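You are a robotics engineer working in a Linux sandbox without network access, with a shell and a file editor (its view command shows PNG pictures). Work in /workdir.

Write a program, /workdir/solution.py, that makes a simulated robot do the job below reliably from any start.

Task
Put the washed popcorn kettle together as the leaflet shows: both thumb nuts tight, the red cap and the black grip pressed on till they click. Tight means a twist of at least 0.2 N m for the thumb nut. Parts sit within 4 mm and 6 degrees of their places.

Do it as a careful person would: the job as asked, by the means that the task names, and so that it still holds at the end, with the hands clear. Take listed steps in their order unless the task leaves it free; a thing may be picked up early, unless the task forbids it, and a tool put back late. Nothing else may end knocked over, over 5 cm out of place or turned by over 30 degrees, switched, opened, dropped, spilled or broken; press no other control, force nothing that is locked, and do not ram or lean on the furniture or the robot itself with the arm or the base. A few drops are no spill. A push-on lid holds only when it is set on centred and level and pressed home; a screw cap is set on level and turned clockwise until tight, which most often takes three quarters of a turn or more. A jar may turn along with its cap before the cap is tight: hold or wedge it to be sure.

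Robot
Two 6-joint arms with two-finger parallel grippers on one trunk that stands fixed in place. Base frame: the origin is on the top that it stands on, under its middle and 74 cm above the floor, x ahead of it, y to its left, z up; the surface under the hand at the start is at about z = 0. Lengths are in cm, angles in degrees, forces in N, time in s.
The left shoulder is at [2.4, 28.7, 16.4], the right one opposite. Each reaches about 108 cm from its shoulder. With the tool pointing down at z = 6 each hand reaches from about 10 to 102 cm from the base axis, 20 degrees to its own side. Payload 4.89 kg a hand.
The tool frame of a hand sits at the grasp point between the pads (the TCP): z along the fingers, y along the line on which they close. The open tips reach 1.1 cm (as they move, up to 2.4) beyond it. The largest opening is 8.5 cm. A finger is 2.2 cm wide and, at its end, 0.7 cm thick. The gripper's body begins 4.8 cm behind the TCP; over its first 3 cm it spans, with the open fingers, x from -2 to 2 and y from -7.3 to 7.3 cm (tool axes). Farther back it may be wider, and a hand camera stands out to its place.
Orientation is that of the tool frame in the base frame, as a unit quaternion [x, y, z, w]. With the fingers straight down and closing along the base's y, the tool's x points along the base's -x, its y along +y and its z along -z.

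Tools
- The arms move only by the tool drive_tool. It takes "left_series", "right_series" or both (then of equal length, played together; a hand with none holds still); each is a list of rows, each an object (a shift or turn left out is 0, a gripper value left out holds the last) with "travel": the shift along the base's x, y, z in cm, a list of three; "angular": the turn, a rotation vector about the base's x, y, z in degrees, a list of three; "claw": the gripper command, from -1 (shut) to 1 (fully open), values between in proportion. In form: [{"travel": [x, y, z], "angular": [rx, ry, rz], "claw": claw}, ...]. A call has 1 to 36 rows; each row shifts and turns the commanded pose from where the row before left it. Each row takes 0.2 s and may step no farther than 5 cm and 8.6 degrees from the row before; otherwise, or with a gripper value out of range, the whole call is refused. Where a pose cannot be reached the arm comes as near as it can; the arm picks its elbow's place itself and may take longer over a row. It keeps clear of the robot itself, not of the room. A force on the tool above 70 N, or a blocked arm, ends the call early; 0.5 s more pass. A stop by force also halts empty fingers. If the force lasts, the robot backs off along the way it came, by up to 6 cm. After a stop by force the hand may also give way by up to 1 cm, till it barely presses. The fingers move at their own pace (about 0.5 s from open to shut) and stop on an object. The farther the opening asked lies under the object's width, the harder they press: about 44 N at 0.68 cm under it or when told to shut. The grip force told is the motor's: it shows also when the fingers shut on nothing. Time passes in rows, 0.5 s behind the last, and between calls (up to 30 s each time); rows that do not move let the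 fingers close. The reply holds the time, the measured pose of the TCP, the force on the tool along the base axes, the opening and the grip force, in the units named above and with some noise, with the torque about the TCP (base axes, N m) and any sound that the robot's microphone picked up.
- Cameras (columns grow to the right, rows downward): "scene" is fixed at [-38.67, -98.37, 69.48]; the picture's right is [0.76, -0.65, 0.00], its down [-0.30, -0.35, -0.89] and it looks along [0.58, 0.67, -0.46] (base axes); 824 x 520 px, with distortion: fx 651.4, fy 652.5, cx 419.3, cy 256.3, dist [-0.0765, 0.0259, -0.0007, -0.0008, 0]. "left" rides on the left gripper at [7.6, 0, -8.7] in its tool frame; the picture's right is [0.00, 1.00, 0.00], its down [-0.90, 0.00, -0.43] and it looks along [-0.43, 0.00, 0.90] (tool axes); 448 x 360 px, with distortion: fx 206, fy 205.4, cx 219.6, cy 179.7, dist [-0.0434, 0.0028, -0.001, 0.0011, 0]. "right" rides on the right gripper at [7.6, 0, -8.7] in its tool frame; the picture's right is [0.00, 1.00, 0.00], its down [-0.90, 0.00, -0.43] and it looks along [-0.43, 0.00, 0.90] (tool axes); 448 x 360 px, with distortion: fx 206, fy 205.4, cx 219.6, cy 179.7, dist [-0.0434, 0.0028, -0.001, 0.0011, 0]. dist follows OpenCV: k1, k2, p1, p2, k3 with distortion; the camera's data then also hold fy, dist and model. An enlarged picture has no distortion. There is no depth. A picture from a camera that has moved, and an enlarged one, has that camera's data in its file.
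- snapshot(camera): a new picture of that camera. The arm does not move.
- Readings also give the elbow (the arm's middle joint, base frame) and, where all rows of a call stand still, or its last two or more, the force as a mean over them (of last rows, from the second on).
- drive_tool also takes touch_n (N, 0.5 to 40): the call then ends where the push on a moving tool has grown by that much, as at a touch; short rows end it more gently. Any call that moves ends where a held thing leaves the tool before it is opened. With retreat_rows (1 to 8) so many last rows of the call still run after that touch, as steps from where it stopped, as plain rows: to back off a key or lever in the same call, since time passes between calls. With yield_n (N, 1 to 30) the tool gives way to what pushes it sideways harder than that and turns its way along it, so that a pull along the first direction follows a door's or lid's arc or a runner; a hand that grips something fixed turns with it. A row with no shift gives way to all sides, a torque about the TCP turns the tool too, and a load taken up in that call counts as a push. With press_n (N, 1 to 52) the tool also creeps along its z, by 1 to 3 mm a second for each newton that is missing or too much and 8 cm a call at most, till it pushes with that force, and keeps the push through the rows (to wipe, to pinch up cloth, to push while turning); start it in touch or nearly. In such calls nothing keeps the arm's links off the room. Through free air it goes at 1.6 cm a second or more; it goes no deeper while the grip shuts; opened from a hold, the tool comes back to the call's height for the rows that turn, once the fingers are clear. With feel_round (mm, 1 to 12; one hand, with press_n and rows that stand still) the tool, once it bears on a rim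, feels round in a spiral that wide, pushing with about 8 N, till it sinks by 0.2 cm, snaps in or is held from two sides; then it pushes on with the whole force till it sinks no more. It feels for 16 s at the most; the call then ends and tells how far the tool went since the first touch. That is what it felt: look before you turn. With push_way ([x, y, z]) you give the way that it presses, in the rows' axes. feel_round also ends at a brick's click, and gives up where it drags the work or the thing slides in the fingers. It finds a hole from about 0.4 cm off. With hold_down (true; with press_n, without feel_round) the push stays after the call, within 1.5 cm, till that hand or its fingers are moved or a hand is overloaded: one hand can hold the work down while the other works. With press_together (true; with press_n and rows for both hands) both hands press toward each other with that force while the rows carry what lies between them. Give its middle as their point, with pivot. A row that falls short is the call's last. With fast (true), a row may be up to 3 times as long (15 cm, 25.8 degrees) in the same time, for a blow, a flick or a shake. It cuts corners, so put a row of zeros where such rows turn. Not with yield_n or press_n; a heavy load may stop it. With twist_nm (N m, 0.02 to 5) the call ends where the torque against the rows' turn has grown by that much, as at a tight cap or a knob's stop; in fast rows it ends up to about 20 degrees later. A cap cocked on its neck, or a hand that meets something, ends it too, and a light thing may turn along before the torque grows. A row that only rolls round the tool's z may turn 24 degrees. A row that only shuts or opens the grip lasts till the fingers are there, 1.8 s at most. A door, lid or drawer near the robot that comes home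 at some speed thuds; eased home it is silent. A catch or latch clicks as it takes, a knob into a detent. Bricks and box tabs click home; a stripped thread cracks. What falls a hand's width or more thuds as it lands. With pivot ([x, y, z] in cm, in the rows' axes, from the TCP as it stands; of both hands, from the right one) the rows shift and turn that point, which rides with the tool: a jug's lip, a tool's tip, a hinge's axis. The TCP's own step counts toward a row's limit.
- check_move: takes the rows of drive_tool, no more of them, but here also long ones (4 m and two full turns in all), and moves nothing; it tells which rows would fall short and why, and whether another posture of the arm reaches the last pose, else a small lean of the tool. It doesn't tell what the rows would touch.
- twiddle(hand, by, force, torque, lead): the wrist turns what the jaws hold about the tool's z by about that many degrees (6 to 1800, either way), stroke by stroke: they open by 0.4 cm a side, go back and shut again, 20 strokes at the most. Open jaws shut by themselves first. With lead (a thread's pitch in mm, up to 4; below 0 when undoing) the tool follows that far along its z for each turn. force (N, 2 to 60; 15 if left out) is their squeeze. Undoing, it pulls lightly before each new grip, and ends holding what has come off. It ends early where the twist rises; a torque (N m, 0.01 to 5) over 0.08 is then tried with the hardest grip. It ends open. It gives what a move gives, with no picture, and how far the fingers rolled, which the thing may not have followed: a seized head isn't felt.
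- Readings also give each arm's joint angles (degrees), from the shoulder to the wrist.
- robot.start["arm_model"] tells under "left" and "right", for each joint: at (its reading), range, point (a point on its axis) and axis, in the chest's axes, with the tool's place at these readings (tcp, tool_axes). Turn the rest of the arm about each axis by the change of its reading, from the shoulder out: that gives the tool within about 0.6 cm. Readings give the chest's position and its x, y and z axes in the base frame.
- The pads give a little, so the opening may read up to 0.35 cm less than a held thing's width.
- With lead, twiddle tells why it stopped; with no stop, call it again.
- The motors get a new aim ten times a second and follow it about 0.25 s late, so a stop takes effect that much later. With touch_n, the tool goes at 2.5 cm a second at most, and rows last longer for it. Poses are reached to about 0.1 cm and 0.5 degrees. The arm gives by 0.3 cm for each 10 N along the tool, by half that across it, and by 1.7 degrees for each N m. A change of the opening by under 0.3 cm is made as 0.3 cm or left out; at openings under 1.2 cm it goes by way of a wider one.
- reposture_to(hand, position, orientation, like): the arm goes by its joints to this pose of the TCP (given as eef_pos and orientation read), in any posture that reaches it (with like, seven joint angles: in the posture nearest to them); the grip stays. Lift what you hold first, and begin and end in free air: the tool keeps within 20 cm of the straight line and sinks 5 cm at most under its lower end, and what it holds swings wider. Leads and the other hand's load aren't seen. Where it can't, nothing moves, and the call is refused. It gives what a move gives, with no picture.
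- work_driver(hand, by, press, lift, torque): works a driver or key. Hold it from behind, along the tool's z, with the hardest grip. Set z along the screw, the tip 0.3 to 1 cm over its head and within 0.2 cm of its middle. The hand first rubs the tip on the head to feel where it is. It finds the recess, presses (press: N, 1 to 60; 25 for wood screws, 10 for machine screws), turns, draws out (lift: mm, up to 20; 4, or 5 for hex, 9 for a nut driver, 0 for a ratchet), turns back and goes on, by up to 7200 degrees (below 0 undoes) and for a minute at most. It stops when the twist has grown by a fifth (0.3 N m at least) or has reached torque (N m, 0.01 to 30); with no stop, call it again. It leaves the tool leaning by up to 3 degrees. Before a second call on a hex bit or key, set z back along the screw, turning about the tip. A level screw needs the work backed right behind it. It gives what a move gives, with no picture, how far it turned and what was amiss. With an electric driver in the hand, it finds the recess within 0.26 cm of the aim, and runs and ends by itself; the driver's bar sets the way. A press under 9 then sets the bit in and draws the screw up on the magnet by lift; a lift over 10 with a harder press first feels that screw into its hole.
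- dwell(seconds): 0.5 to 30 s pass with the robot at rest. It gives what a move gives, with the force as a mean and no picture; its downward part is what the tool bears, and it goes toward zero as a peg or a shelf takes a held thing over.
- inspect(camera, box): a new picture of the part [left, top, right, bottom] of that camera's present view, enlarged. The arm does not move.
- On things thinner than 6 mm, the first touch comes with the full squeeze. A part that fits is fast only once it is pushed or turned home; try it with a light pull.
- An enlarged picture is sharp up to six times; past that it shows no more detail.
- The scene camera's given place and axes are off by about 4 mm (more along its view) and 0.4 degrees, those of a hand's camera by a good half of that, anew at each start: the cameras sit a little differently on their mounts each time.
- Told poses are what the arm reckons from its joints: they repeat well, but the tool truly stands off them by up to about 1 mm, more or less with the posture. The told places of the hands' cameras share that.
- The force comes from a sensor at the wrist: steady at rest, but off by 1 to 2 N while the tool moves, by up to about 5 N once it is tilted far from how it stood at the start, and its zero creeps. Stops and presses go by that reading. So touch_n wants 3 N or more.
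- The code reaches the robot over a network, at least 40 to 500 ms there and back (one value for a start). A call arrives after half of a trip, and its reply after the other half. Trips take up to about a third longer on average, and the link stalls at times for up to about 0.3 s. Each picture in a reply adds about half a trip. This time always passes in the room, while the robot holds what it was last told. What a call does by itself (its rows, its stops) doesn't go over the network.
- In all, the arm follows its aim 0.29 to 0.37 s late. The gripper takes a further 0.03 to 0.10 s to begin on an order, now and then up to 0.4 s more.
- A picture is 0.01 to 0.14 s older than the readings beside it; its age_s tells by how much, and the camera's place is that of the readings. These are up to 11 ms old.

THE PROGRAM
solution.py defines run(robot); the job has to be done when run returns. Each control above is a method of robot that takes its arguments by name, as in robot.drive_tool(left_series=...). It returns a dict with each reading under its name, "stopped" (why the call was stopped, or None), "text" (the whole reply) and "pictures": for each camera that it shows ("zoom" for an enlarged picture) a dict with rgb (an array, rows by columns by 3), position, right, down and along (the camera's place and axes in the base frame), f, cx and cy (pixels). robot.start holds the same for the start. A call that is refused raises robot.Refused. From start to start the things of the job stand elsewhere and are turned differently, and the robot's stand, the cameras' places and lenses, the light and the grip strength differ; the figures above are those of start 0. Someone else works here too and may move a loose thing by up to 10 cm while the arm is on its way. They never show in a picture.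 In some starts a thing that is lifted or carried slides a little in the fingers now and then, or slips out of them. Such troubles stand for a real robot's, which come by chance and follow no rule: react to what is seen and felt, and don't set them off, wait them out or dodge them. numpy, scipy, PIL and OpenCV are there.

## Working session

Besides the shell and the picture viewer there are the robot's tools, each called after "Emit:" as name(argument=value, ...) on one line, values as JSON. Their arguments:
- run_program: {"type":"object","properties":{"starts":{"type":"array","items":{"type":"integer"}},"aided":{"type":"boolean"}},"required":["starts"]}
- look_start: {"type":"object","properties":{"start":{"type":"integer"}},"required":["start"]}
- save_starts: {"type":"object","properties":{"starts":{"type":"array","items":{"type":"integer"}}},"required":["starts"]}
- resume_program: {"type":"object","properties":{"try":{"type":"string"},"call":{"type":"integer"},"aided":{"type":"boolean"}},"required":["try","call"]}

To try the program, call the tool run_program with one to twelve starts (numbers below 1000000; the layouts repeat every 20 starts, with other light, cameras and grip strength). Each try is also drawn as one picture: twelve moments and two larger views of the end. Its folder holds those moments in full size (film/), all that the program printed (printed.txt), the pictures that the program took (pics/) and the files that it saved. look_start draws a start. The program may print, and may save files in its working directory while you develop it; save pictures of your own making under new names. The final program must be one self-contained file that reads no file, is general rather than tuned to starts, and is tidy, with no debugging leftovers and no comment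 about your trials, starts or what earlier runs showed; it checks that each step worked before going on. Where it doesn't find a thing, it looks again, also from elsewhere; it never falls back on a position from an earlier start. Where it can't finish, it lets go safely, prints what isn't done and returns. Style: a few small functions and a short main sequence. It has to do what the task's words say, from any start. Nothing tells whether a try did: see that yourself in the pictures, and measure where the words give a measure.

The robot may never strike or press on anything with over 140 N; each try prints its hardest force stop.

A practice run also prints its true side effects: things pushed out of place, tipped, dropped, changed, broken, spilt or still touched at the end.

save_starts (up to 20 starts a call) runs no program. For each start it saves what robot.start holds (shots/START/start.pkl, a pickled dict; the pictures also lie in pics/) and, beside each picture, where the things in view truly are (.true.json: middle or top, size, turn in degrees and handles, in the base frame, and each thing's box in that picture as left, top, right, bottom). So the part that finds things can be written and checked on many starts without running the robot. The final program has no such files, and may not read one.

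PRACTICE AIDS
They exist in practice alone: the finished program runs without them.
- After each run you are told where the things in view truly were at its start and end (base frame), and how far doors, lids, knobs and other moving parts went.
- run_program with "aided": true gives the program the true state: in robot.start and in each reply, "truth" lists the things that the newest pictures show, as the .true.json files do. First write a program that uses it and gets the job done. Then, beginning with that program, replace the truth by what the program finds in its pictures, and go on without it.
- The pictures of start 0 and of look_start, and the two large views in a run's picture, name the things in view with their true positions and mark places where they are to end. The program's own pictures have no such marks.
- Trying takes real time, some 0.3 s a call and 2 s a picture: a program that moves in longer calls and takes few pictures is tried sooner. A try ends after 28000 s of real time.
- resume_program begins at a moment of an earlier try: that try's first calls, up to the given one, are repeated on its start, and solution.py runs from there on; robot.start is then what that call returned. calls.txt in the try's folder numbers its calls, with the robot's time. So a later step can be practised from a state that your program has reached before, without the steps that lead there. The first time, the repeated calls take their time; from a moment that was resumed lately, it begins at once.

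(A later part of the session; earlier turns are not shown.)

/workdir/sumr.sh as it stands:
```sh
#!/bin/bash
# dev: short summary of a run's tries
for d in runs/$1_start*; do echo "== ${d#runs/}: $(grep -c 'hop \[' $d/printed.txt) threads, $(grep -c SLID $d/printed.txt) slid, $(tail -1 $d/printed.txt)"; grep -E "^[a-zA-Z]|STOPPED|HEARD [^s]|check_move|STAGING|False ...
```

```bash
cd /workdir; ./sumr.sh 028 150 12; awk '/===== shaft bush/{f=1} f' runs/028_start93/printed.txt | cut -c1-150 | head -48
```

```text
== 028_start100: 16 threads, 2 slid, 674 1229 END real 1842 cpu 69
thumb nut: it could not be lifted
334  563   check_move: right hand would fall short: row 2, 3, 4 (row 2: the arm would meet the robot's body; short by 1.5 cm and 0.0 degrees; another 
335  563   check_move: right hand would fall short: row 7 (row 7: the arm would meet the robot's body; short by 1.0 cm and 0.0 degrees; another postur
336  563   check_move: right hand would fall short: row 1, 2, 3, 5, 6 (row 1: the arm would meet the robot's body; short by 1.2 cm and 0.0 degrees; an
337  563   check_move: right hand would fall short: row 2, 3, 4 (row 2: the arm would meet the robot's body; short by 1.5 cm and 0.0 degrees; another 
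338  563   check_move: right hand would fall short: row 1, 2, 3, 4 (row 1: the arm would meet the robot's body; short by 0.6 cm and 2.0 degrees; anoth
339  563   check_move: right hand would fall short: row 7 (row 7: the arm would meet the robot's body; short by 0.9 cm and 4.0 degrees; another postur
340  563   check_move: right hand would fall short: row 7 (row 7: the arm would meet the robot's body; short by 0.7 cm and 2.0 degrees; another postur
341  563   check_move: right hand would fall short: row 1, 2, 3, 4 (row 1: the arm would meet the robot's body; short by 0.6 cm and 2.0 degrees; anoth
342  563   check_move: right hand would fall short: row 10, 11 (row 10: the arm would meet the robot's body; short by 0.3 cm and 3.0 degrees; another 
thumb nut: the fingers did not get it
thumb nut: it is not where it was seen
== 028_start110: 4 threads, 10 slid, 365  608 END real 635 cpu 37
stirrer: it does not go onto its seat
stirrer: it is not where it was seen
stirrer: it sits askew
250  411   >> STAGING [ 24.16 -31.94] tilt 0 -> 0
271  455   sight inner pot False
stirrer: the inner pot is not to be seen
281  471   sight inner pot False
stirrer: the inner pot is not to be seen
291  487   sight inner pot False
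stirrer: the inner pot is not to be seen
301  503   sight inner pot False
stirrer: the inner pot is not to be seen
== 028_start93: 15 threads, 8 slid, 731 1399 END real 2142 cpu 42
shaft bush: it could not be lifted
489 1078   lower False part-seat [-0.13  0.06  3.17]
508 1101   lower False part-seat [-0.07  0.11  2.75]
612 1240   lower False part-seat [-0.15  0.4   2.54]
728 1396   thread 4.0 hop None
728 1396   lower False part-seat [ 0.15 -0.19  3.65]
shaft bush: it does not go onto its seat
Stopped: the shaft bush can't be put back. Not done: shaft bush, drive gear, black grip, red cap.
== 028_start94: 16 threads, 3 slid, 609 1182 END real 1710 cpu 45
red cap: the fingers did not get it
The kettle is put together.
== 028_start95: 16 threads, 5 slid, 617 1146 END real 1736 cpu 49
stirrer: it is not where it was seen
red cap: the fingers did not get it
The kettle is put together.
== 028_start96: 13 threads, 3 slid, 1146 1307 END real 1991 cpu 321
459  939   check_move: right hand would fall short: row 24, 25 (row 24: the arm would meet the robot's body; short by 0.9 cm and 2.0 degrees; no clear
460  939   check_move: right hand would fall short: row 29, 30 (row 29: the arm would meet the robot's body; short by 1.4 cm and 1.0 degrees; no clear
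461  939   check_move: right hand would fall short: row 23, 24 (row 23: the arm would meet the robot's body; short by 0.6 cm and 2.0 degrees; no clear
462  939   check_move: right hand would fall short: row 22, 23 (row 22: the arm would meet the robot's body; short by 0.5 cm and 2.0 degrees; no clear
463  939   check_move: right hand would fall short: row 24, 25 (row 24: the arm would meet the robot's body; short by 0.8 cm and 3.0 degrees; no clear
464  939   check_move: right hand would fall short: row 25, 26 (row 25: the arm would meet the robot's body; short by 0.9 cm and 2.0 degrees; no clear
465  939   check_move: right hand would fall short: row 26, 27 (row 26: the arm would meet the robot's body; short by 1.7 cm and 4.0 degrees; no clear
466  939   check_move: right hand would fall short: row 23, 24 (row 23: the arm would meet the robot's body; short by 0.7 cm and 2.0 degrees; no clear
467  939   check_move: right hand would fall short: row 24, 25 (row 24: the arm would meet the robot's body; short by 0.9 cm and 4.0 degrees; no clear
468  939   check_move: right hand would fall short: row 28, 29 (row 28: the arm would meet the robot's body; short by 0.8 cm and 2.0 degrees; no clear
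469  939   check_move: right hand would fall short: row 28, 29 (row 28: the arm would meet the robot's body; short by 0.9 cm and 3.0 degrees; no clear
470  939   check_move: right hand would fall short: row 25, 26 (row 25: the arm would meet the robot's body; short by 0.7 cm and 3.0 degrees; no clear
== 028_start97: 12 threads, 2 slid, 551 1178 END real 1630 cpu 113
thumb nut: it could not be lifted
327  609   check_move: right hand would fall short: row 1, 2, 3 (row 1: the arm would meet the robot's body; short by 0.7 cm and 0.0 degrees; another 
328  609   check_move: right hand would fall short: row 1, 2, 3 (row 1: the arm would meet the robot's body; short by 0.8 cm and 0.0 degrees; another 
329  609   check_move: right hand would fall short: row 6 (row 6: the arm would meet the robot's body; short by 0.6 cm and 0.0 degrees; another postur
330  609   check_move: right hand would fall short: row 1, 2, 3 (row 1: the arm would meet the robot's body; short by 0.7 cm and 0.0 degrees; another 
331  609   check_move: right hand would fall short: row 1, 2, 3, 4 (row 1: the arm would meet the robot's body; short by 0.5 cm and 2.0 degrees; anoth
332  609   check_move: right hand would fall short: row 8 (row 8: the arm would meet the robot's body; short by 4.4 cm and 0.0 degrees; another postur
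thumb nut: it could not be lifted
354  645   check_move: right hand would fall short: row 7 (row 7: the arm would meet the robot's body; short by 4.4 cm and 0.0 degrees; another postur
355  645   check_move: right hand would fall short: row 7, 8 (row 7: the arm would meet the robot's body; short by 0.4 cm and 0.0 degrees; another pos
356  645   check_move: right hand would fall short: row 7 (row 7: the arm would meet the robot's body; short by 0.4 cm and 0.0 degrees; another postur
357  645   check_move: right hand would fall short: row 1, 2, 3 (row 1: the arm would meet the robot's body; short by 0.7 cm and 0.0 degrees; another 
== 028_start98: 13 threads, 3 slid, 503  961 END real 1429 cpu 46
462  934   check_move: right hand would fall short: row 26 (row 26: the arm would meet the robot's body; short by 2.8 cm and 0.0 degrees; no clear pos
463  934   check_move: right hand would fall short: row 28 (row 28: the arm would meet the robot's body; short by 2.8 cm and 0.0 degrees; no clear pos
465  934   check_move: right hand would fall short: row 25 (row 25: the arm would meet the robot's body; short by 2.8 cm and 0.0 degrees; no clear pos
drive gear: it could not be lifted
478  955   check_move: right hand would fall short: row 2 (row 2: the arm would meet the robot's body; short by 3.7 cm and 0.0 degrees; another postur
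479  955   check_move: right hand would fall short: row 3 (row 3: the arm would meet the robot's body; short by 0.5 cm and 0.0 degrees; another postur
480  955   check_move: right hand would fall short: row 1, 2, 3, 4 (row 1: the arm would meet the robot's body; short by 2.6 cm and 0.0 degrees; anoth
481  955   check_move: right hand would fall short: row 2 (row 2: the arm would meet the robot's body; short by 3.7 cm and 0.0 degrees; another postur
482  955   check_move: right hand would fall short: row 2 (row 2: the arm would meet the robot's body; short by 4.7 cm and 0.0 degrees; another postur
483  955   check_move: right hand would fall short: row 3 (row 3: the arm would meet the robot's body; short by 0.6 cm and 0.0 degrees; another postur
484  955   check_move: right hand would fall short: row 1, 2, 3, 4 (row 1: the arm would meet the robot's body; short by 2.7 cm and 0.0 degrees; anoth
485  955   check_move: right hand would fall short: row 2 (row 2: the arm would meet the robot's body; short by 4.7 cm and 0.0 degrees; another postur
429  966 ===== shaft bush [ 14.1 -48.7] real 1380
430  966    see l shaft 0.99 at [34.94 -7.15  2.5 ] yaw 0.8 tilt 0 n 109 d [-0.08  0.07] 0.4 
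435  980   travel r [ 21. -50.   8.] lean 45 11s
436  980    see r shaft bush 0.97 at [ 14.04 -48.49   0.  ] yaw -0.5 tilt 0 n 103 d [-0.07  0.16] -0.0 true-c [-0. -0.  0.] yaw 65.0 tilt 0
436  980    see r shaft bush 0.97 at [ 14.04 -48.49   0.  ] yaw -0.5 tilt 0 n 103 d [-0.07  0.16] -0.0 true-c [-0. -0.  0.] yaw 65.0 tilt 0
436  980    see r shaft bush 0.27 at [ 14.19 -48.04   0.9 ] yaw 95.1 tilt 90 n 52 d [-0.62  0.62] 95.6 
444  992    shut 0.97 w 1.69 [-0.1   0.02  0.    0.    0.    0.  ]
444  992    free 0.97 w 1.69 [ 0.    0.   -0.06 -0.22 -0.64  0.  ]
445  994   ! take Trouble it could not be lifted
shaft bush: it could not be lifted
445  994   >> put_back
448 1001   lower True part-seat [ 0.22 -0.1  -0.01]
454 1012    see r shaft 0.78 at [34.99 -7.09  2.5 ] yaw 0.6 tilt 0 n 109 d [-0.03  0.12] 0.2 
458 1021    see r shaft bush 0.82 at [ 14.1  -48.55   0.  ] yaw -0.5 tilt 0 n 107 d [ 0.06 -0.06] -0.0 true-c [ 0.1 -0.1  0. ] yaw 56.0 tilt 0
458 1021    see r shaft bush 0.82 at [ 14.1  -48.55   0.  ] yaw -0.5 tilt 0 n 107 d [ 0.06 -0.06] -0.0 true-c [ 0.1 -0.1  0. ] yaw 56.0 tilt 0
458 1021    see r shaft bush 0.46 at [ 15.06 -48.14   0.9 ] yaw 60.9 tilt 90 n 52 d [0.32 0.36] 61.4 
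466 1033    shut 0.90 w 1.79 [-0.15  0.12  0.    0.    0.   -0.  ]
466 1033    free 1.00 w 1.79 [ 0.17 -0.1   0.04 -0.21 -0.61  0.  ]
467 1035   took right lean 45/45 hold [ 0.46 -0.    3.27] w 1.79
470 1052   travel r [36. -9. 22.] lean 45 17s
471 1052    free 0.96 w 1.79 [ 0.21 -0.1   0.03 -0.25 -0.56 -0.  ]
471 1052   firm  w 1.79
479 1064     sink 0.46 [35.58 -8.93 17.49] F [-1.9, -0.9, -0.6] calls 3
487 1075     sink 0.09 [35.43 -9.03 17.12] F [0.2, 2.7, 1.5] calls 3
487 1075   thread 4.0 hop [-0.12  0.    0.  ]
489 1078     sink 3.78 [35.41 -8.93 16.91] F [-1.7, 0.0, -0.2] calls 2
489 1078   lower False part-seat [-0.13  0.06  3.17]
493 1081    free 0.52 w 1.77 [ 0.1  -0.06  0.01  1.51  2.64  0.  ]
494 1081    free 1.00 w 1.77 [-0.04  0.02 -0.01  0.5   0.66 -0.  ]
494 1081   SLID [-0.31  0.17  0.06  6.42 11.1   0.03] w 1.77
497 1084    free 1.00 w 1.77 [-0.05  0.04 -0.01  0.41  0.6   0.  ]
497 1084   firm  w 1.77
504 1095     sink 0.00 [35.37 -8.69 17.43] F [-2.5, 3.3, 1.5] calls 2
504 1095   thread 4.0 hop [0. 0. 0.]
508 1101     sink 3.34 [35.4  -8.65 16.87] F [-0.9, 0.4, 0.7] calls 4
508 1101   lower False part-seat [-0.07  0.11  2.75]
512 1104    free 0.68 w 1.69 [-0.37  0.19 -0.04  2.27  4.76  0.  ]
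512 1104   SLID [-0.37  0.19 -0.03  2.27  4.76  0.01] w 1.69
515 1106    free 0.85 w 1.69 [-0.05  0.02  0.01  1.44  3.46 -0.01]
515 1106   firm  w 1.69
519 1114     sink 0.35 [35.53 -8.88 17.99] F [-1.0, -0.2, 0.1] calls 2
526 1123     sink 0.37 [35.48 -8.82 18.01] F [-0.9, -0.6, 0.7] calls 2
533 1133     sink 0.36 [35.62 -8.77 18.  ] F [-1.1, -0.4, 0.0] calls 2
541 1144     sink 0.27 [35.38 -8.68 17.91] F [-1.7, 0.3, 0.2] calls 3
545 1149     sink 0.36 [35.48 -9.03 18.  ] F [-1.3, 0.3, 0.5] calls 2
549 1155     sink 0.35 [35.56 -8.77 17.99] F [-1.1, -0.1, 0.3] calls 2
556 1164     sink 0.33 [35.57 -9.   17.97] F [-1.4, -0.3, 0.4] calls 2
562 1172     sink 0.38 [35.31 -8.77 18.02] F [-1.0, -0.5, 0.2] calls 2
```

```bash
cd /workdir && awk '/===== inner pot/{f=1} f' runs/028_start110/printed.txt | cut -c1-170 | head -60
```

```text
 98  154 ===== inner pot [55.3 20.6] real 159
102  160    see l shell 1.00 at [34.97 -6.99 -0.  ] yaw -0.1 tilt 0 n 831 d [-0.05 -0.03] -0.0 true-c [-0. -0.  0.] yaw -90.0 tilt 0
106  168    see l inner pot 0.99 at [55.38 20.55  0.  ] yaw -0.5 tilt 0 n 196 d [ 0.04 -0.07] 0.1 true-c [-0.1  0.1  0. ] yaw 62.0 tilt 0
112  178    shut 0.97 w 0.34 [0.03 0.05 0.   0.   0.   0.01]
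112  178    free 0.96 w 0.34 [-0.02 -0.02 -0.03 -0.09  0.22  0.  ]
113  181   took left lean 0/0 hold [-0.05 -7.82  8.39] w 0.34
116  187    free 0.98 w 0.34 [-0.04  0.12 -0.07  0.81  0.13  0.  ]
116  187   SLID [-0.04  0.12 -0.07  0.81  0.13 -0.  ] w 0.34
119  190    free 0.98 w 0.34 [-0.01 -0.03 -0.08  0.06  0.14  0.  ]
119  190   firm  w 0.34
125  201     sink 0.07 [40.52 -1.45 16.72] F [0.4, 0.2, -3.8] calls 1
125  201   thread 6.8 hop [0. 0. 0.]
129  207     sink -0.03 [40.43 -1.46 14.62] F [0.0, 0.5, -4.2] calls 1
129  207   thread 4.8 hop [0. 0. 0.]
131  214     sink 0.64 [40.47 -1.44 10.59] F [-0.2, 0.0, -2.4] calls 2
131  214   lower True part-seat [-0.    0.01  0.03]
134  217    see l inner pot 0.98 at [34.93 -7.01  2.2 ] yaw -0.0 tilt 0 n 195 d [-0.04 -0.02] 0.0 true-c [-0.  0.  0.] yaw 17.0 tilt 0
134  217 ===== stirrer [ 29.6 -30.8] real 238
135  217    see l inner pot 0.98 at [34.93 -7.01  2.2 ] yaw 0.0 tilt 0 n 195 d [-0. -0.] 0.0 true-c [-0.  0.  0.] yaw 17.0 tilt 0
140  231   travel r [ 32. -30.  17.] lean 15 10s
141  231    see r stirrer 0.66 at [ 29.54 -30.89   0.  ] yaw 15.4 tilt 0 n 412 d [-0.04 -0.05] 0.6 true-c [0.1 0.1 0.1] yaw -75.0 tilt 0
149  245    shut 0.56 w 0.8 [-0.03 -0.1   0.    0.    0.    0.06]
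149  245    free 0.55 w 0.8 [-0.01 -0.04 -0.03 -1.01  1.25 -0.34]
150  247   took right lean 15/15 hold [-2.33 -0.06  9.73] w 0.8
153  254    free 0.46 w 0.8 [ 0.11  0.04 -0.27  0.25 -0.47 -0.24]
154  254    free 0.76 w 0.8 [ 0.01  0.03 -0.01 -0.19 -1.76 -0.46]
154  254   SLID [ 0.47  0.03 -1.5  -0.21 -1.77 -0.43] w 0.8
157  257    free 0.51 w 0.8 [-0.07  0.16 -0.05  2.06  0.54  0.34]
158  257    free 0.75 w 0.8 [ 0.03  0.07 -0.03  1.35 -1.85  0.28]
158  257   SLID [ 0.11  0.07 -0.56  1.34 -1.86  0.28] w 0.8
161  261    free 0.52 w 0.8 [-0.04  0.04 -0.03  0.15 -1.85 -0.13]
162  261    free 0.75 w 0.8 [ 0.   -0.05 -0.1   0.12 -1.76 -0.1 ]
162  261   SLID [  0.51  -0.1   -2.31   0.07 -13.76   0.17] w 0.8
165  269    free 0.57 w 0.8 [ 0.04 -0.03  0.12 -1.23 -1.3   0.13]
166  269    free 0.73 w 0.8 [-0.    0.04 -0.14  0.81 -1.16 -0.08]
166  269   SLID [-0.15  0.01 -1.48  0.8  -1.16 -0.07] w 0.8
169  273    free 0.51 w 0.8 [-0.05  0.07 -0.1   0.14  0.88  0.35]
170  273    free 0.73 w 0.8 [ 0.01  0.07 -0.15  2.31 -1.16 -0.22]
170  273   SLID [-0.17 -0.01 -2.35  2.3  -1.18 -0.25] w 0.8
173  277    free 0.54 w 0.8 [ 0.09 -0.06 -0.02 -0.07 -2.04 -0.01]
174  277    free 0.64 w 0.8 [ 0.   -0.07 -0.07 -0.07 -1.27 -0.08]
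174  277   SLID [-0.21 -0.2  -1.83 -0.08 -1.27 -0.06] w 0.8
177  281    free 0.48 w 0.8 [-0.07  0.02 -0.03  1.64  2.1   0.  ]
178  281    free 0.61 w 0.8 [ 0.01  0.02 -0.05  4.54 -1.33  0.04]
178  281   SLID [-0.26 -0.15 -2.22  4.5   2.62 -0.48] w 0.8
stirrer: it does not go onto its seat
178  281   >> put_back
180  291   travel r [ 33. -27.  27.] lean 34 10s
181  296   lower True part-seat [-0.07  0.    0.22]
187  305    see r inner pot 0.92 at [34.93 -6.99  2.2 ] yaw -0.0 tilt 0 n 216 d [0.   0.02] 0.0 true-c [-0. -0.  0.] yaw 17.0 tilt 0
191  312    see r stirrer 0.13 at [ 29.05 -31.42   0.  ] yaw 12.7 tilt 0 n 332 d [-0.49 -0.53] -2.7 
191  312   ! take Trouble it is not where it was seen
stirrer: it is not where it was seen
191  312   >> find
200  323    see r stirrer 0.86 at [ 24.17 -31.91   0.  ] yaw -18.4 tilt 0 n 442 d [-0.03  0.03] -2.0 true-c [-0.1  0.   0.1] yaw -19.0 tilt 0
204  330    see r inner pot 0.91 at [34.91 -6.99  2.2 ] yaw -0.0 tilt 0 n 216 d [-0.02  0.02] 0.0 true-c [-0. -0.  0.] yaw 17.0 tilt 0
208  337    see r stirrer 0.62 at [ 24.16 -31.94   0.  ] yaw -18.7 tilt 0 n 412 d [-0.01 -0.03] -0.3 true-c [-0.1  0.   0.1] yaw -19.0 tilt 0
216  350    shut 0.59 w 0.8 [-0.05 -0.01  0.    0.    0.   -0.71]
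216  350    free 0.60 w 0.8 [ 0.01  0.05 -0.22 -0.29 -0.12 -0.07]
217  352   took right lean 15/15 hold [-2.36 -0.01  9.73] w 0.8
```

```bash
cd /workdir && wc -l src/*.py && cat src/a_base.py src/b_body.py
```

```text
   83 src/a_base.py
   83 src/b_body.py
  201 src/c_vision.py
  174 src/d_parts.py
   88 src/e_finding.py
  215 src/f_arm.py
  156 src/g_looking.py
  226 src/h_hands.py
  144 src/i_steps.py
 1370 total
from contextlib import suppress
from dataclasses import dataclass
from itertools import chain, islice

import cv2
import numpy as np
from numpy.linalg import inv, norm
from scipy.sparse.csgraph import dijkstra
from scipy.spatial import cKDTree
from scipy.spatial.transform import Rotation

UP = np.array([0.0, 0.0, 1.0])
STILL = (np.zeros(3), np.zeros(3))


class Trouble(Exception):
    """A step did not work out."""


class NoWay(Trouble):
    """An arm can't get somewhere; it has not moved."""


# ---------------------------------------------------------------- poses (4 x 4, cm and degrees)

def pose(place=(0, 0, 0), turn=(0, 0, 0)):
    result = np.eye(4)
    result[:3, :3] = Rotation.from_rotvec(turn, degrees=True).as_matrix()
    result[:3, 3] = place
    return result


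def flat(x=0.0, y=0.0, z=0.0, yaw=0.0):
    return pose((x, y, z), (0, 0, yaw))


def pointing(place, yaw=0.0, tilt=0.0):
    """A tool pose with the fingers down; a positive tilt raises the camera's side of the hand."""
    return flat(*place, yaw) @ pose(turn=(0, 180 + tilt, 0))


def shifted(frame, shift):
    return pose(shift) @ frame


def raised(frame, height):
    return flat(z=height) @ frame


def backed(tool, distance):
    return tool @ flat(z=-distance)


def apply(frame, points):
    return np.asarray(points, float) @ frame[:3, :3].T + frame[:3, 3]


def yaw_of(frame):
    return np.degrees(np.arctan2(frame[1, 0], frame[0, 0]))


def tilt_of(frame):
    return np.degrees(np.arccos(np.clip(frame[2, 2], -1, 1)))


def wrap(angle, period=360):
    return (angle + period / 2) % period - period / 2


def step_between(a, b):
    """The shift and the turn, along the base's axes, that take pose a to pose b."""
    return b[:3, 3] - a[:3, 3], Rotation.from_matrix(b[:3, :3] @ a[:3, :3].T).as_rotvec(degrees=True)


def stepped(frame, shift, turn):
    """The pose after a shift and a turn about its own origin, both along the base's axes."""
    return pose(frame[:3, 3] + shift, turn) @ pose(-frame[:3, 3]) @ frame


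def apart(a, b):
    return norm(a[:2, 3] - b[:2, 3])


# ---------------------------------------------------------------- the right arm's build (the left is its mirror image)

SHOULDER = np.array([6.0, -42.0, 16.4])
UPPER_ARM, FOREARM, OFFSET, WRIST, HAND = 42.5, 39.25, 13.4, 10.0, 24.2
JOINT_RANGE = np.array([[-165, -90, 8, -62, 12, -171], [165, 107, 161, 269, 166, 171]])
JOINT_STEP = np.array([1.5, 1.5, 2, 3, 3, 4])       # turns that move the hand by about equal amounts
FULL_OPENING = 8.52


def dot(a, b):
    return (a * b).sum(-1, keepdims=True)


def joints_for(tools):
    """The joint angles for each tool pose; NaN where it is out of reach."""
    x, z, wrist = tools[:, :3, 0], tools[:, :3, 2], tools[:, :3, 3] - HAND * tools[:, :3, 2] - SHOULDER
    with np.errstate(invalid="ignore"):
        pan = np.arctan2(wrist[:, 1:2], wrist[:, :1]) - np.arcsin(OFFSET / norm(wrist[:, :2], axis=1, keepdims=True))
        ahead = np.hstack([np.cos(pan), np.sin(pan), 0 * pan])
        dip = np.arctan2(-dot(z, ahead), -z[:, 2:])
        link = np.cos(dip) * ahead - np.sin(dip) * UP
        out, high = dot(wrist - WRIST * link, ahead), (wrist - WRIST * link)[:, 2:]
        elbow = np.arccos((out ** 2 + high ** 2 - UPPER_ARM ** 2 - FOREARM ** 2) / (2 * UPPER_ARM * FOREARM))
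        lift = np.arctan2(out, high) - np.arctan2(FOREARM * np.sin(elbow), UPPER_ARM + FOREARM * np.cos(elbow))
        swing, roll = np.arccos(dot(z, np.cross(UP, ahead))), np.arctan2(-dot(x, np.cross(z, link)), -dot(x, link))
        middle = JOINT_RANGE.mean(0)
        joints = wrap(np.degrees(np.hstack([pan, lift, elbow, lift + elbow - dip, swing, roll])) - middle) + middle
        joints[~((joints > JOINT_RANGE[0]) & (joints < JOINT_RANGE[1])).all(1)] = np.nan
    return joints


def linkage(joints):
    """For each posture: the tool's pose, and the arm as balls (x, y, z, radius): upper arm, forearm and wrist."""
    pan, lift, elbow, bend, swing, roll = np.radians(joints).T[..., None]
    ahead = np.hstack([np.cos(pan), np.sin(pan), 0 * pan])
    side, dip = np.cross(UP, ahead), lift + elbow - bend
    a = SHOULDER + 0 * ahead
    b = a + UPPER_ARM * (np.sin(lift) * ahead + np.cos(lift) * UP)
    c = b + FOREARM * (np.sin(lift + elbow) * ahead + np.cos(lift + elbow) * UP)
    link = np.cos(dip) * ahead - np.sin(dip) * UP
    d = c + OFFSET * side + WRIST * link
    z = np.cos(swing) * side - np.sin(swing) * (np.sin(dip) * ahead + np.cos(dip) * UP)
    x = -np.cos(roll) * link - np.sin(roll) * np.cross(z, link)
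    tools = np.tile(np.eye(4), (len(joints), 1, 1))
    tools[:, :3] = np.stack([x, np.cross(z, x), z, d + HAND * z], -1)
    links = [[(a - 16 * UP, a - 14 * UP, 7.5, 2), (a - 10 * UP, a + 2 * UP, 6, 4), (a + 8 * side, a + 15.8 * side, 6, 3),
              (a + 13.8 * side, b + 13.8 * side, 5, 10)],
             [(b + 2.7 * side, b + 14.7 * side, 5.5, 3), (b + 0.7 * side, c + 0.7 * side, 4, 9)],
             [(c, c + 12.7 * side, 4.2, 4), (d - 6 * link, d + link, 4.2, 3), (d - 2 * z, d + 7 * z, 4.2, 3)]]
    balls = [np.concatenate([np.insert(np.linspace(p, q, n, axis=1), 3, radius, axis=2) for p, q, radius, n in group], 1)
             for group in links]
    return tools, balls


def fingertip(opening):
    """How far the fingertips reach beyond the tool point."""
    return np.sqrt(5.75 ** 2 - (opening / 2 - 0.56) ** 2) - 3.3


def hand_balls(opening):
    """The hand as balls in the tool's frame, each with the free space that it should keep."""
    half, tip = opening / 2, fingertip(opening)
    finger = [(x, half + out, tip - back, radius, 0.3) for x in (-0.6, 0.6)
              for out, back, radius in ((0.4, 0.45, 0.5), (0.45, 1.4, 0.55), (0.6, 2.4, 0.7))]
    finger += [(0, half + 1.0, tip - 3.7, 1.4, 0.5), (0, half + 1.9, tip - 5.2, 1.5, 0.8), (0, half / 2 + 3.6, -7.5, 1.8, 1)]
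    body = [(0, 0, -9, 4, 1.5), (0, 0, -13, 4, 1.5), (8.3, 0, -9.9, 2, 1.5), (5.5, 0, -11.5, 1.8, 1.5), (-4.1, 0, -10.2, 2.6, 1.5)]
    return np.vstack([finger, np.multiply(finger, (1, -1, 1, 1, 1)), body])


def gap_between(balls, others):
    """For each ball of each posture: the distance to the nearest of the other balls."""
    return (norm(balls[:, :, None, :3] - others[:, None, :, :3], axis=-1) - others[:, None, :, 3]).min(2) - balls[..., 3]


def finger_blocks(opening):
    """The corners of the blocks that the fingers fill, in the tool's frame."""
    half, tip = opening / 2, fingertip(opening)
    spans = [((-1.2, 1.2), (half - 0.08, half + 0.95), (tip - 4, tip - 0.15)),
             ((-1.45, 1.45), (half + 0.5, half + 1.7), (tip - 6, tip - 2.2)),
             ((-2.05, 2.05), (half + 0.1, half + 3.3), (-7.5, tip - 4.2)), ((-2.1, 2.1), (0, 4), (-7.5, -4.7))]
    return [np.array([(x, side * y, z) for x in xs for y in ys for z in zs]) for xs, ys, zs in spans for side in (1, -1)]
```

```bash
cd /workdir && cat src/f_arm.py src/g_looking.py
```

```text
# ---------------------------------------------------------------- free space

class Space:
    """The free space of an arm at some opening, with a load (points in the tool's frame) and its partner at some pose."""

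    def __init__(self, arm, opening, partner_tool, ignore=(), load=()):
        self.arm, room, partner = arm, arm.room, arm.partner
        things = [thing for thing in room.things if thing.pose is not None and thing is not arm.part and thing not in ignore]
        self.obstacles = cKDTree(np.vstack([STAND] + [apply(thing.pose, thing.kind.cloud) for thing in things]))
        self.partner = np.concatenate(partner.balls(partner.joints([partner_tool]), hand_balls(FULL_OPENING)), 1)
        self.hand = np.vstack([hand_balls(opening), *[(*point, 0.1, 3.5) for point in load]])

    def gaps(self, joints):
        """For each posture the free space round each ball of the arm, and how much of it each ball should have."""
        upper, fore, wrist, hand = self.arm.balls(joints, self.hand)
        balls = np.concatenate([upper[:, 6:], fore, wrist, hand], 1)
        x, y, z, radius = balls.transpose(2, 0, 1)
        nearest = self.obstacles.query(balls[..., :3], distance_upper_bound=10)[0]
        free = np.min([nearest, z + 0.4, self.arm.room.wall - y, np.maximum(TABLE[1][0] - x, z - 25)], 0) - radius
        free = np.minimum(free, gap_between(balls, self.partner) - 2)
        outer, own = wrist.shape[1] + len(self.hand), len(self.hand)
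        need = np.concatenate([np.full(free.shape[1] - own, 2.5), self.hand[:, 4]])
        upper[:, 2:, 3] += 1.5      # the robot keeps its distance from its shoulder, so tight fits there are a last resort
        inner = gap_between(balls[:, -outer:], upper)
        free[:, -outer:] = np.minimum(free[:, -outer:], np.maximum(inner - 1.5, inner * need[-outer:] / 4))
        free[:, -own:] = np.minimum(free[:, -own:], gap_between(hand, fore))
        return free, need


def strain(arm, stages, opening, ignore=()):
    """For each of a set of tool poses, given at several stages: a cost of crowding and awkwardness; inf if it won't do."""
    joints = np.array([arm.joints(tools) for tools in stages])
    space, cost = Space(arm, opening, arm.partner.park, ignore), np.full(joints.shape[1], np.inf)
    fine = np.isfinite(joints).all((0, 2))
    crowding = np.max([1 - np.divide(*space.gaps(stage[fine])).min(1) for stage in joints], 0).clip(0)
    off_middle = np.abs(joints[0, fine] - JOINT_RANGE.mean(0)) / np.ptp(JOINT_RANGE, axis=0) * 2
    cost[fine] = np.where(crowding < 0.85, crowding, np.inf) + 0.1 * (off_middle ** 4).sum(1) + 0.004 * np.abs(joints[0, fine, 0])
    return cost + lean(stages[0])


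def lean(tools):
    return 0.4 * np.arccos(np.clip(-tools[:, 2, 2], -1, 1)) ** 2


def leg(a, b):
    """Postures on the straight line from a to b, close enough together to be checked."""
    return np.linspace(a, b, int(np.abs((b - a) / JOINT_STEP).max()) + 2)


def ways(arm, goal, caution):
    """Ways to the goal as lists of tool poses, shortest first; only near their ends may they be as tight as those are."""
    cloud = arm.part.kind.cloud if arm.part else ()
    space = Space(arm, arm.opening, arm.partner.tool, load=apply(arm.hold, cloud[::len(cloud) // 50 + 1]) if arm.part else ())
    ends = np.array([arm.aim, goal])
    beside = [shifted(end, apply(flat(yaw=yaw), (by, 0, by))) for end in ends for yaw in range(0, 360, 60) for by in (5, 12)]
    stops = arm.joints([*ends, arm.park, *[lift(end, by) for end in ends for lift in (raised, backed) for by in (4, 8, 14, 22)], *beside])
    if np.isnan(stops[:2]).any():
        return
    at_ends, need = space.gaps(stops[:2])

    def is_free(joints):
        tools = arm.tools(joints)
        away = norm(tools[:, None, :3, 3] - ends[:, :3, 3], axis=2, keepdims=True)
        allowed = np.minimum((at_ends - 0.2 + 0.1 * caution * away).min(1), caution * np.maximum(need, 2))
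        return (space.gaps(joints)[0] >= allowed).all(1) & (tools[:, 2, 3] > ends[:, 2, 3].min() - 4)

    stops, random = stops[np.isfinite(stops).all(1)], np.random.default_rng()
    mixes = np.einsum("ijk,ijl->ik", random.choice(stops, (400, 2)), random.dirichlet((0.5, 0.5), 400)[..., None])
    stops = np.vstack([stops, np.clip(mixes + random.normal(0, 9 * JOINT_STEP, (400, 6)), *(JOINT_RANGE + [[5], [-5]]))])
    stops = np.vstack([stops[:2], stops[2:][is_free(stops[2:])]])
    lengths, checked = norm((stops[:, None] - stops) / JOINT_STEP, axis=2) + 5, set()
    while len(checked) < 500:
        total, before = dijkstra(lengths, indices=1, return_predecessors=True)
        if np.isinf(total[0]):
            return
        legs = [(0, before[0])]
        while legs[-1][1] != 1:
            legs.append((legs[-1][1], before[legs[-1][1]]))
        for i, j in sorted(set(legs) - checked):
            checked.add((i, j))
            if not is_free(leg(stops[i], stops[j])).all():
                lengths[i, j] = lengths[j, i] = np.inf
                break
        else:
            yield [*arm.tools(np.vstack([leg(stops[i], stops[j])[::-2][::-1] for i, j in legs])[:-1]), goal]
            lengths[tuple(np.transpose(legs)[::-1])] += 100


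# ---------------------------------------------------------------- an arm

PARKS = {"right": pointing((38, -62, 46)), "left": pointing((42, 36, 46), -20)}


class Arm:
    """One arm with its readings, its load and its camera."""

    def __init__(self, room, side):
        self.room, self.side, self.park = room, side, PARKS[side]
        self.mirror = np.diag([1, -1 if side == "left" else 1, 1, 1])
        self.bias = np.eye(4)       # correction of the arm's told poses
        self.mount = np.eye(4)      # correction of its camera's place in the hand
        self.wood = np.zeros(2)     # the table's chroma in its last wide picture
        self.part = None            # the thing in the hand
        self.hold = None            # its pose in the tool's frame
        self.seen = None            # the same, as the camera alone would have it
        self.read(room.robot.start)
        self.aim, self.lens = self.tool, room.robot.start["pictures"][side]
        self.lens_mount = inv(self.tool) @ told_pose(self.lens)

    @property
    def partner(self):
        return next(arm for arm in self.room.arms if arm is not self)

    @property
    def parked(self):
        return norm(step_between(self.tool, self.park)[0]) < 2

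    def joints(self, tools):
        return joints_for(self.mirror @ np.array(tools) @ self.mirror)

    def tools(self, joints):
        return self.mirror @ linkage(joints)[0] @ self.mirror

    def balls(self, joints, hand):
        """Upper arm, forearm, wrist and hand as balls in the base frame."""
        tools, links = linkage(joints)
        tools = self.mirror @ tools @ self.mirror
        places = hand[:, :3] @ tools[:, :3, :3].transpose(0, 2, 1) + tools[:, None, :3, 3]
        return [link @ self.mirror for link in links] + [np.insert(places, 3, hand[:, 3], axis=2)]

    def read(self, reply):
        place, turn = reply[f"{self.side}_eef_pos"], Rotation.from_quat(reply[f"{self.side}_orientation"])
        self.tool, self.opening = self.bias @ pose(place, turn.as_rotvec(degrees=True)), reply[f"{self.side}_width"]
        self.room.heard += reply.get("heard") or ""
        return reply["stopped"]

    def series(self, steps):
        return {f"{self.side}_series": [{"travel": list(map(float, shift)), "angular": list(map(float, turn))} for shift, turn in steps]}

    def drive(self, steps, **options):
        """Play rows, each a shift and a turn; tells why they were stopped, if they were."""
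        return self.read(self.room.robot.drive_tool(**self.series(steps), **options))

    def move(self, *stops, pace=4.5, **options):
        """Go in straight lines through these tool poses, at so many cm a row; tells whether it got there."""
        steps = []
        for a, b in zip((self.aim,) + stops, stops):
            shift, turn = step_between(a, b)
            count = int(np.ceil(max(norm(shift) / pace, norm(turn) / 8.4, 0.01)))
            steps += [(shift / count, turn / count)] * count
        stopped = any(self.drive(steps[first:first + 36], **options) for first in range(0, len(steps), 36))
        arrived = not stopped and norm(step_between(self.tool, stops[-1])[0]) < 1.5
        self.aim = stops[-1] if arrived else self.tool
        return arrived

    def settle(self, goal):
        """Go to a near pose and take out what the arm is still off by."""
        self.move(goal, goal, pace=1.5)
        for _ in range(3):
            shift, turn = step_between(self.tool, goal)
            if norm(shift) > 1 or (norm(shift) < 0.05 and norm(turn) < 0.6):
                break
            self.drive([(shift, turn * (0.6 < norm(turn) < 5)), STILL])

    def travel(self, goal, *then):
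        """Go to the goal clear of everything, and only if the arm could go on from there through the further poses."""
        if goal is not self.park and not self.partner.parked:
            self.partner.travel(self.partner.park)
        for way in chain(islice(ways(self, goal, 1), 3), islice(ways(self, goal, 0.5), 1)):
            stops = [self.aim, *way[:-1:len(way) // 30 + 1], goal, *then]
            if "every row is in reach" in self.room.robot.check_move(**self.series(map(step_between, stops, stops[1:])))["text"]:
                if not self.move(*way):
                    raise Trouble(f"the {self.side} arm was stopped on its way")
                return
        raise NoWay(f"the {self.side} arm has no free way")

    def jaws(self, opening):
        claw = float(np.clip(2 * opening / FULL_OPENING - 1, -1, 1))
        self.read(self.room.robot.drive_tool(**{f"{self.side}_series": [{"claw": claw}]}))

    def in_view(self, points):
        """Where the camera has these points (pixels, without distortion) and how far off."""
        seen = apply(inv(self.tool @ self.lens_mount @ self.mount), points)
        return self.lens["f"] * seen[:, :2] / np.maximum(seen[:, 2:], 1) + (self.lens["cx"], self.lens["cy"]), seen[:, 2]

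    def picture(self, around=None):
        """A picture from the hand's camera: the whole view, or enlarged round these points."""
        if around is None:
            data = self.room.robot.snapshot(camera=self.side)["pictures"][self.side]
            self.wood = wood_in(data["rgb"])
        else:
            uv, size = self.in_view(around)[0], np.array(self.lens["rgb"].shape[1::-1])
            half = size / 2 * np.clip(1.1 * (np.ptp(uv, axis=0) / size).max(), 1 / 6, 1)
            middle = np.clip((uv.min(0) + uv.max(0)) / 2, half, size - half)
            box = [int(round(edge)) for edge in (*(middle - half), *(middle + half))]
            data = self.room.robot.inspect(camera=self.side, box=box)["pictures"]["zoom"]
        picture = Picture(data, self.bias @ told_pose(data) @ self.mount, self.wood)
        for corners in finger_blocks(self.opening):
            picture.hide(apply(self.tool, corners))
        return picture


class Room:
    """The robot and what it knows of its table."""

    def __init__(self, robot):
        self.robot, self.things, self.heard = robot, [], ""
        self.wall = 57.0            # as near as it can be to the left arm, till it is seen
        self.arms = [Arm(self, side) for side in ("right", "left")]

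    def expect(self, *kinds):
        self.things += [Thing(kind) for kind in kinds]
        return self.things[-len(kinds):]


# ---------------------------------------------------------------- going to things and looking at them

HOVER = 7.0                         # how far a hand stays back to look before it goes in
OVERVIEWS = [("right", pointing((56, -42, 40), 0, 25)), ("right", pointing((42, -16, 36), 0, 25)),
             ("left", pointing((56, 14, 36), 0, 25)), ("left", pointing((44, 36, 38), 0, 25)),
             ("left", pointing((38, 28, 24), 0, 50)), ("right", pointing((38, -28, 24), 0, 50)),
             ("left", pointing((42, 16, 36), 0, 25)), ("left", pointing((30, 0, 26), 0, 45)),
             ("right", pointing((36, -8, 26), 25, 50)), ("right", pointing((40, -48, 28), 0, 35)),
             ("right", pointing((30, -66, 28), -30, 50)), ("right", pointing((50, -20, 32), 90, 25))]


def choices(room, tools, opening, ignore=(), extra=0, usable=lambda arm, tool: True):
    """Arms with one of these tool poses that they are free to go into and out of; best first, and no two alike."""
    stages = [tools, backed(tools, HOVER / 2), backed(tools, HOVER), raised(tools, 3)]
    costs = np.array([strain(arm, stages, opening, ignore) + extra + 0.1 * arm.parked for arm in room.arms])
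    given = []
    for side, index in zip(*np.unravel_index(np.argsort(costs, None)[:np.isfinite(costs).sum()], costs.shape)):
        arm, tool = room.arms[side], tools[index]
        if all(other is not arm or norm(step_between(tool, that)[1]) > 40 for other, that in given) and usable(arm, tool):
            given.append((arm, tool))
            yield arm, tool


def visits(options, opening):
    """Go to hover before each of these options (an arm, a tool pose, ...) that there is a way to."""
    for option in islice(options, 12):
        arm, tool = option[:2]
        with suppress(NoWay):
            if abs(arm.opening - opening) > 0.3:
                arm.jaws(opening)
            arm.travel(backed(tool, HOVER), tool)
            yield option


def approach(options, opening):
    for visit in visits(options, opening):
        return visit
    raise Trouble("no hand gets to it")


def widened(frame, points, margin):
    return np.vstack([apply(frame, points) + shift for shift in margin * np.vstack([np.eye(3), -np.eye(3)])])


def on_table(thing):
    return lowest(thing.kind, thing.pose) < 1.8


def look_closely(arm, thing):
    """Correct a resting thing's pose from an enlarged picture; tells whether it was there."""
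    kind, picture = thing.kind, arm.picture(widened(thing.pose, thing.kind.cloud, 1))
    if on_table(thing):
        frame, found = identify(kind, picture, flat(*middle_of(kind, thing.pose)[:2], 0, yaw_of(thing.pose)), 0.8, [thing.pose])
    else:
        frame, found = refine(kind, picture, thing.pose, 0.8, 45)
    if found > kind.sure:
        thing.pose = frame
    return found > kind.sure


def sight(room, thing):
    """Look closely at a thing: from where a hand is if that will do, else from further sides."""
    middle = middle_of(thing.kind, thing.pose)
    for arm in room.arms:
        (uv,), (depth,) = arm.in_view([middle])
        if 8 < depth < 28 and (np.abs(uv - (220, 130)) < (150, 100)).all() and look_closely(arm, thing):
            return True
    top = apply(thing.pose, thing.kind.cloud)[:, 2].max()
    tools = np.array([pointing((*middle[:2], top + 4), yaw, 10) for yaw in range(0, 360, 30)])
    return any(look_closely(arm, thing) for arm, _ in islice(visits(choices(room, tools, 6), 6), 3))


def unclaimed(room, picture):
    """The picture without the robot's feet and the things that are known already."""
    for radius, at in ((5.5, (-3, 0)), (7, SHOULDER[:2]), (7, SHOULDER[:2] * (1, -1))):
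        picture.hide(drum(radius, 0, 14, at))
    for thing in room.things:
        for piece in thing.kind.pieces if thing.pose is not None and thing.kind.outline else ():
            picture.hide(widened(thing.pose, piece, 0.2))
    return picture


def spot(arm, picture, thing):
    """Seek a thing in a wide picture, and make sure of it and of how it lies in an enlarged one."""
    kind = thing.kind
    for guess in islice(guesses(kind, unclaimed(arm.room, picture)), 3):
        enlarged = unclaimed(arm.room, arm.picture(widened(guess @ centred(kind, kind.rests[0]), kind.cloud, 2)))
        frame, found = identify(kind, enlarged, guess, max(1.2, np.ptp(kind.cloud) / 6.5))
        if found > 0.65:
            thing.pose = thing.home = frame
            return


def find(room, things, views=OVERVIEWS):
    """Look over the table from one view after another till all these things are found."""
    for side, tool in views:
        with suppress(NoWay):
            arm = next(arm for arm in room.arms if arm.side == side)
            arm.jaws(FULL_OPENING)
            arm.travel(tool)
            picture = arm.picture()
            for thing in things:
                if thing.pose is None:
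                    spot(arm, picture, thing)
        if all(thing.pose is not None for thing in things):
            return
    raise Trouble("not found: " + ", ".join(thing.kind.name for thing in things if thing.pose is None))


def calibrate(arm, shell):
    """Correct a hand's camera from views all round the empty shell; gives the shell's pose as this arm has it."""
    spots = [drum(6.6, 2, 2)] + [block((-1.5,) * 3, (1.5,) * 3, 9) + at for at in ((*STUDS[0], 11.5), (*STUDS[1], 11.5), (*PEG, 8))]
    pictures = []
    for yaw in (0, 90, -90, 180):
        with suppress(NoWay):
            arm.travel(pointing((*shell.pose[:2, 3], 17), yaw))
            pictures += [arm.picture(apply(shell.pose, points)) for points in spots]
    if len(pictures) < 3 * len(spots):
        raise Trouble(f"the {arm.side} arm can't go round the shell")
    before = pictures[0].pose
    frame, found = fit(shell_marks, pictures, shell.pose, (0.5, 0.5, 0.05, 0, 0, 1), (0.25, 0.12, 0.06, 0.03, 0.015),
                       camera_play=(0.3, 0.3, 0.3, 0.4, 0.4, 0.4, 0.5))
    if found < 0.83:
        raise Trouble("the shell is not where it was seen")
    arm.mount = arm.mount @ inv(before) @ pictures[0].pose
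    return frame


def agree_on(room, shell):
    """Find the shell anew from straight above, and bring both hands' cameras to agree on it."""
    right, left = room.arms
    for yaw in (0, 60, -60):
        overhead, shell.pose = ("right", pointing((*shell.pose[:2, 3], 36), yaw, 25)), None
        find(room, [shell], [overhead, *OVERVIEWS])
        with suppress(Trouble):
            by_left = calibrate(left, shell)
            shell.pose = calibrate(right, shell)
            left.bias = shell.pose @ inv(by_left)
            left.tool, left.aim = left.bias @ left.tool, left.bias @ left.aim
            return
    raise Trouble("the hands' cameras do not agree on the shell")


def survey(room, shell, leaflet, bar):
    """Find the wall, the shell, and then all other things."""
    for arm in room.arms:
        arm.move(raised(arm.aim, max(42 - arm.aim[2, 3], 0)))
    for arm in room.arms:
        arm.travel(arm.park)
    room.wall = table_edge(room.arms[1].picture()) + 4.5
    find(room, [shell, leaflet])
    agree_on(room, shell)
    find(room, room.things)
    room.things.append(Thing(REST, flat(*bar.pose[:2, 3], 0, yaw_of(bar.pose))))
```

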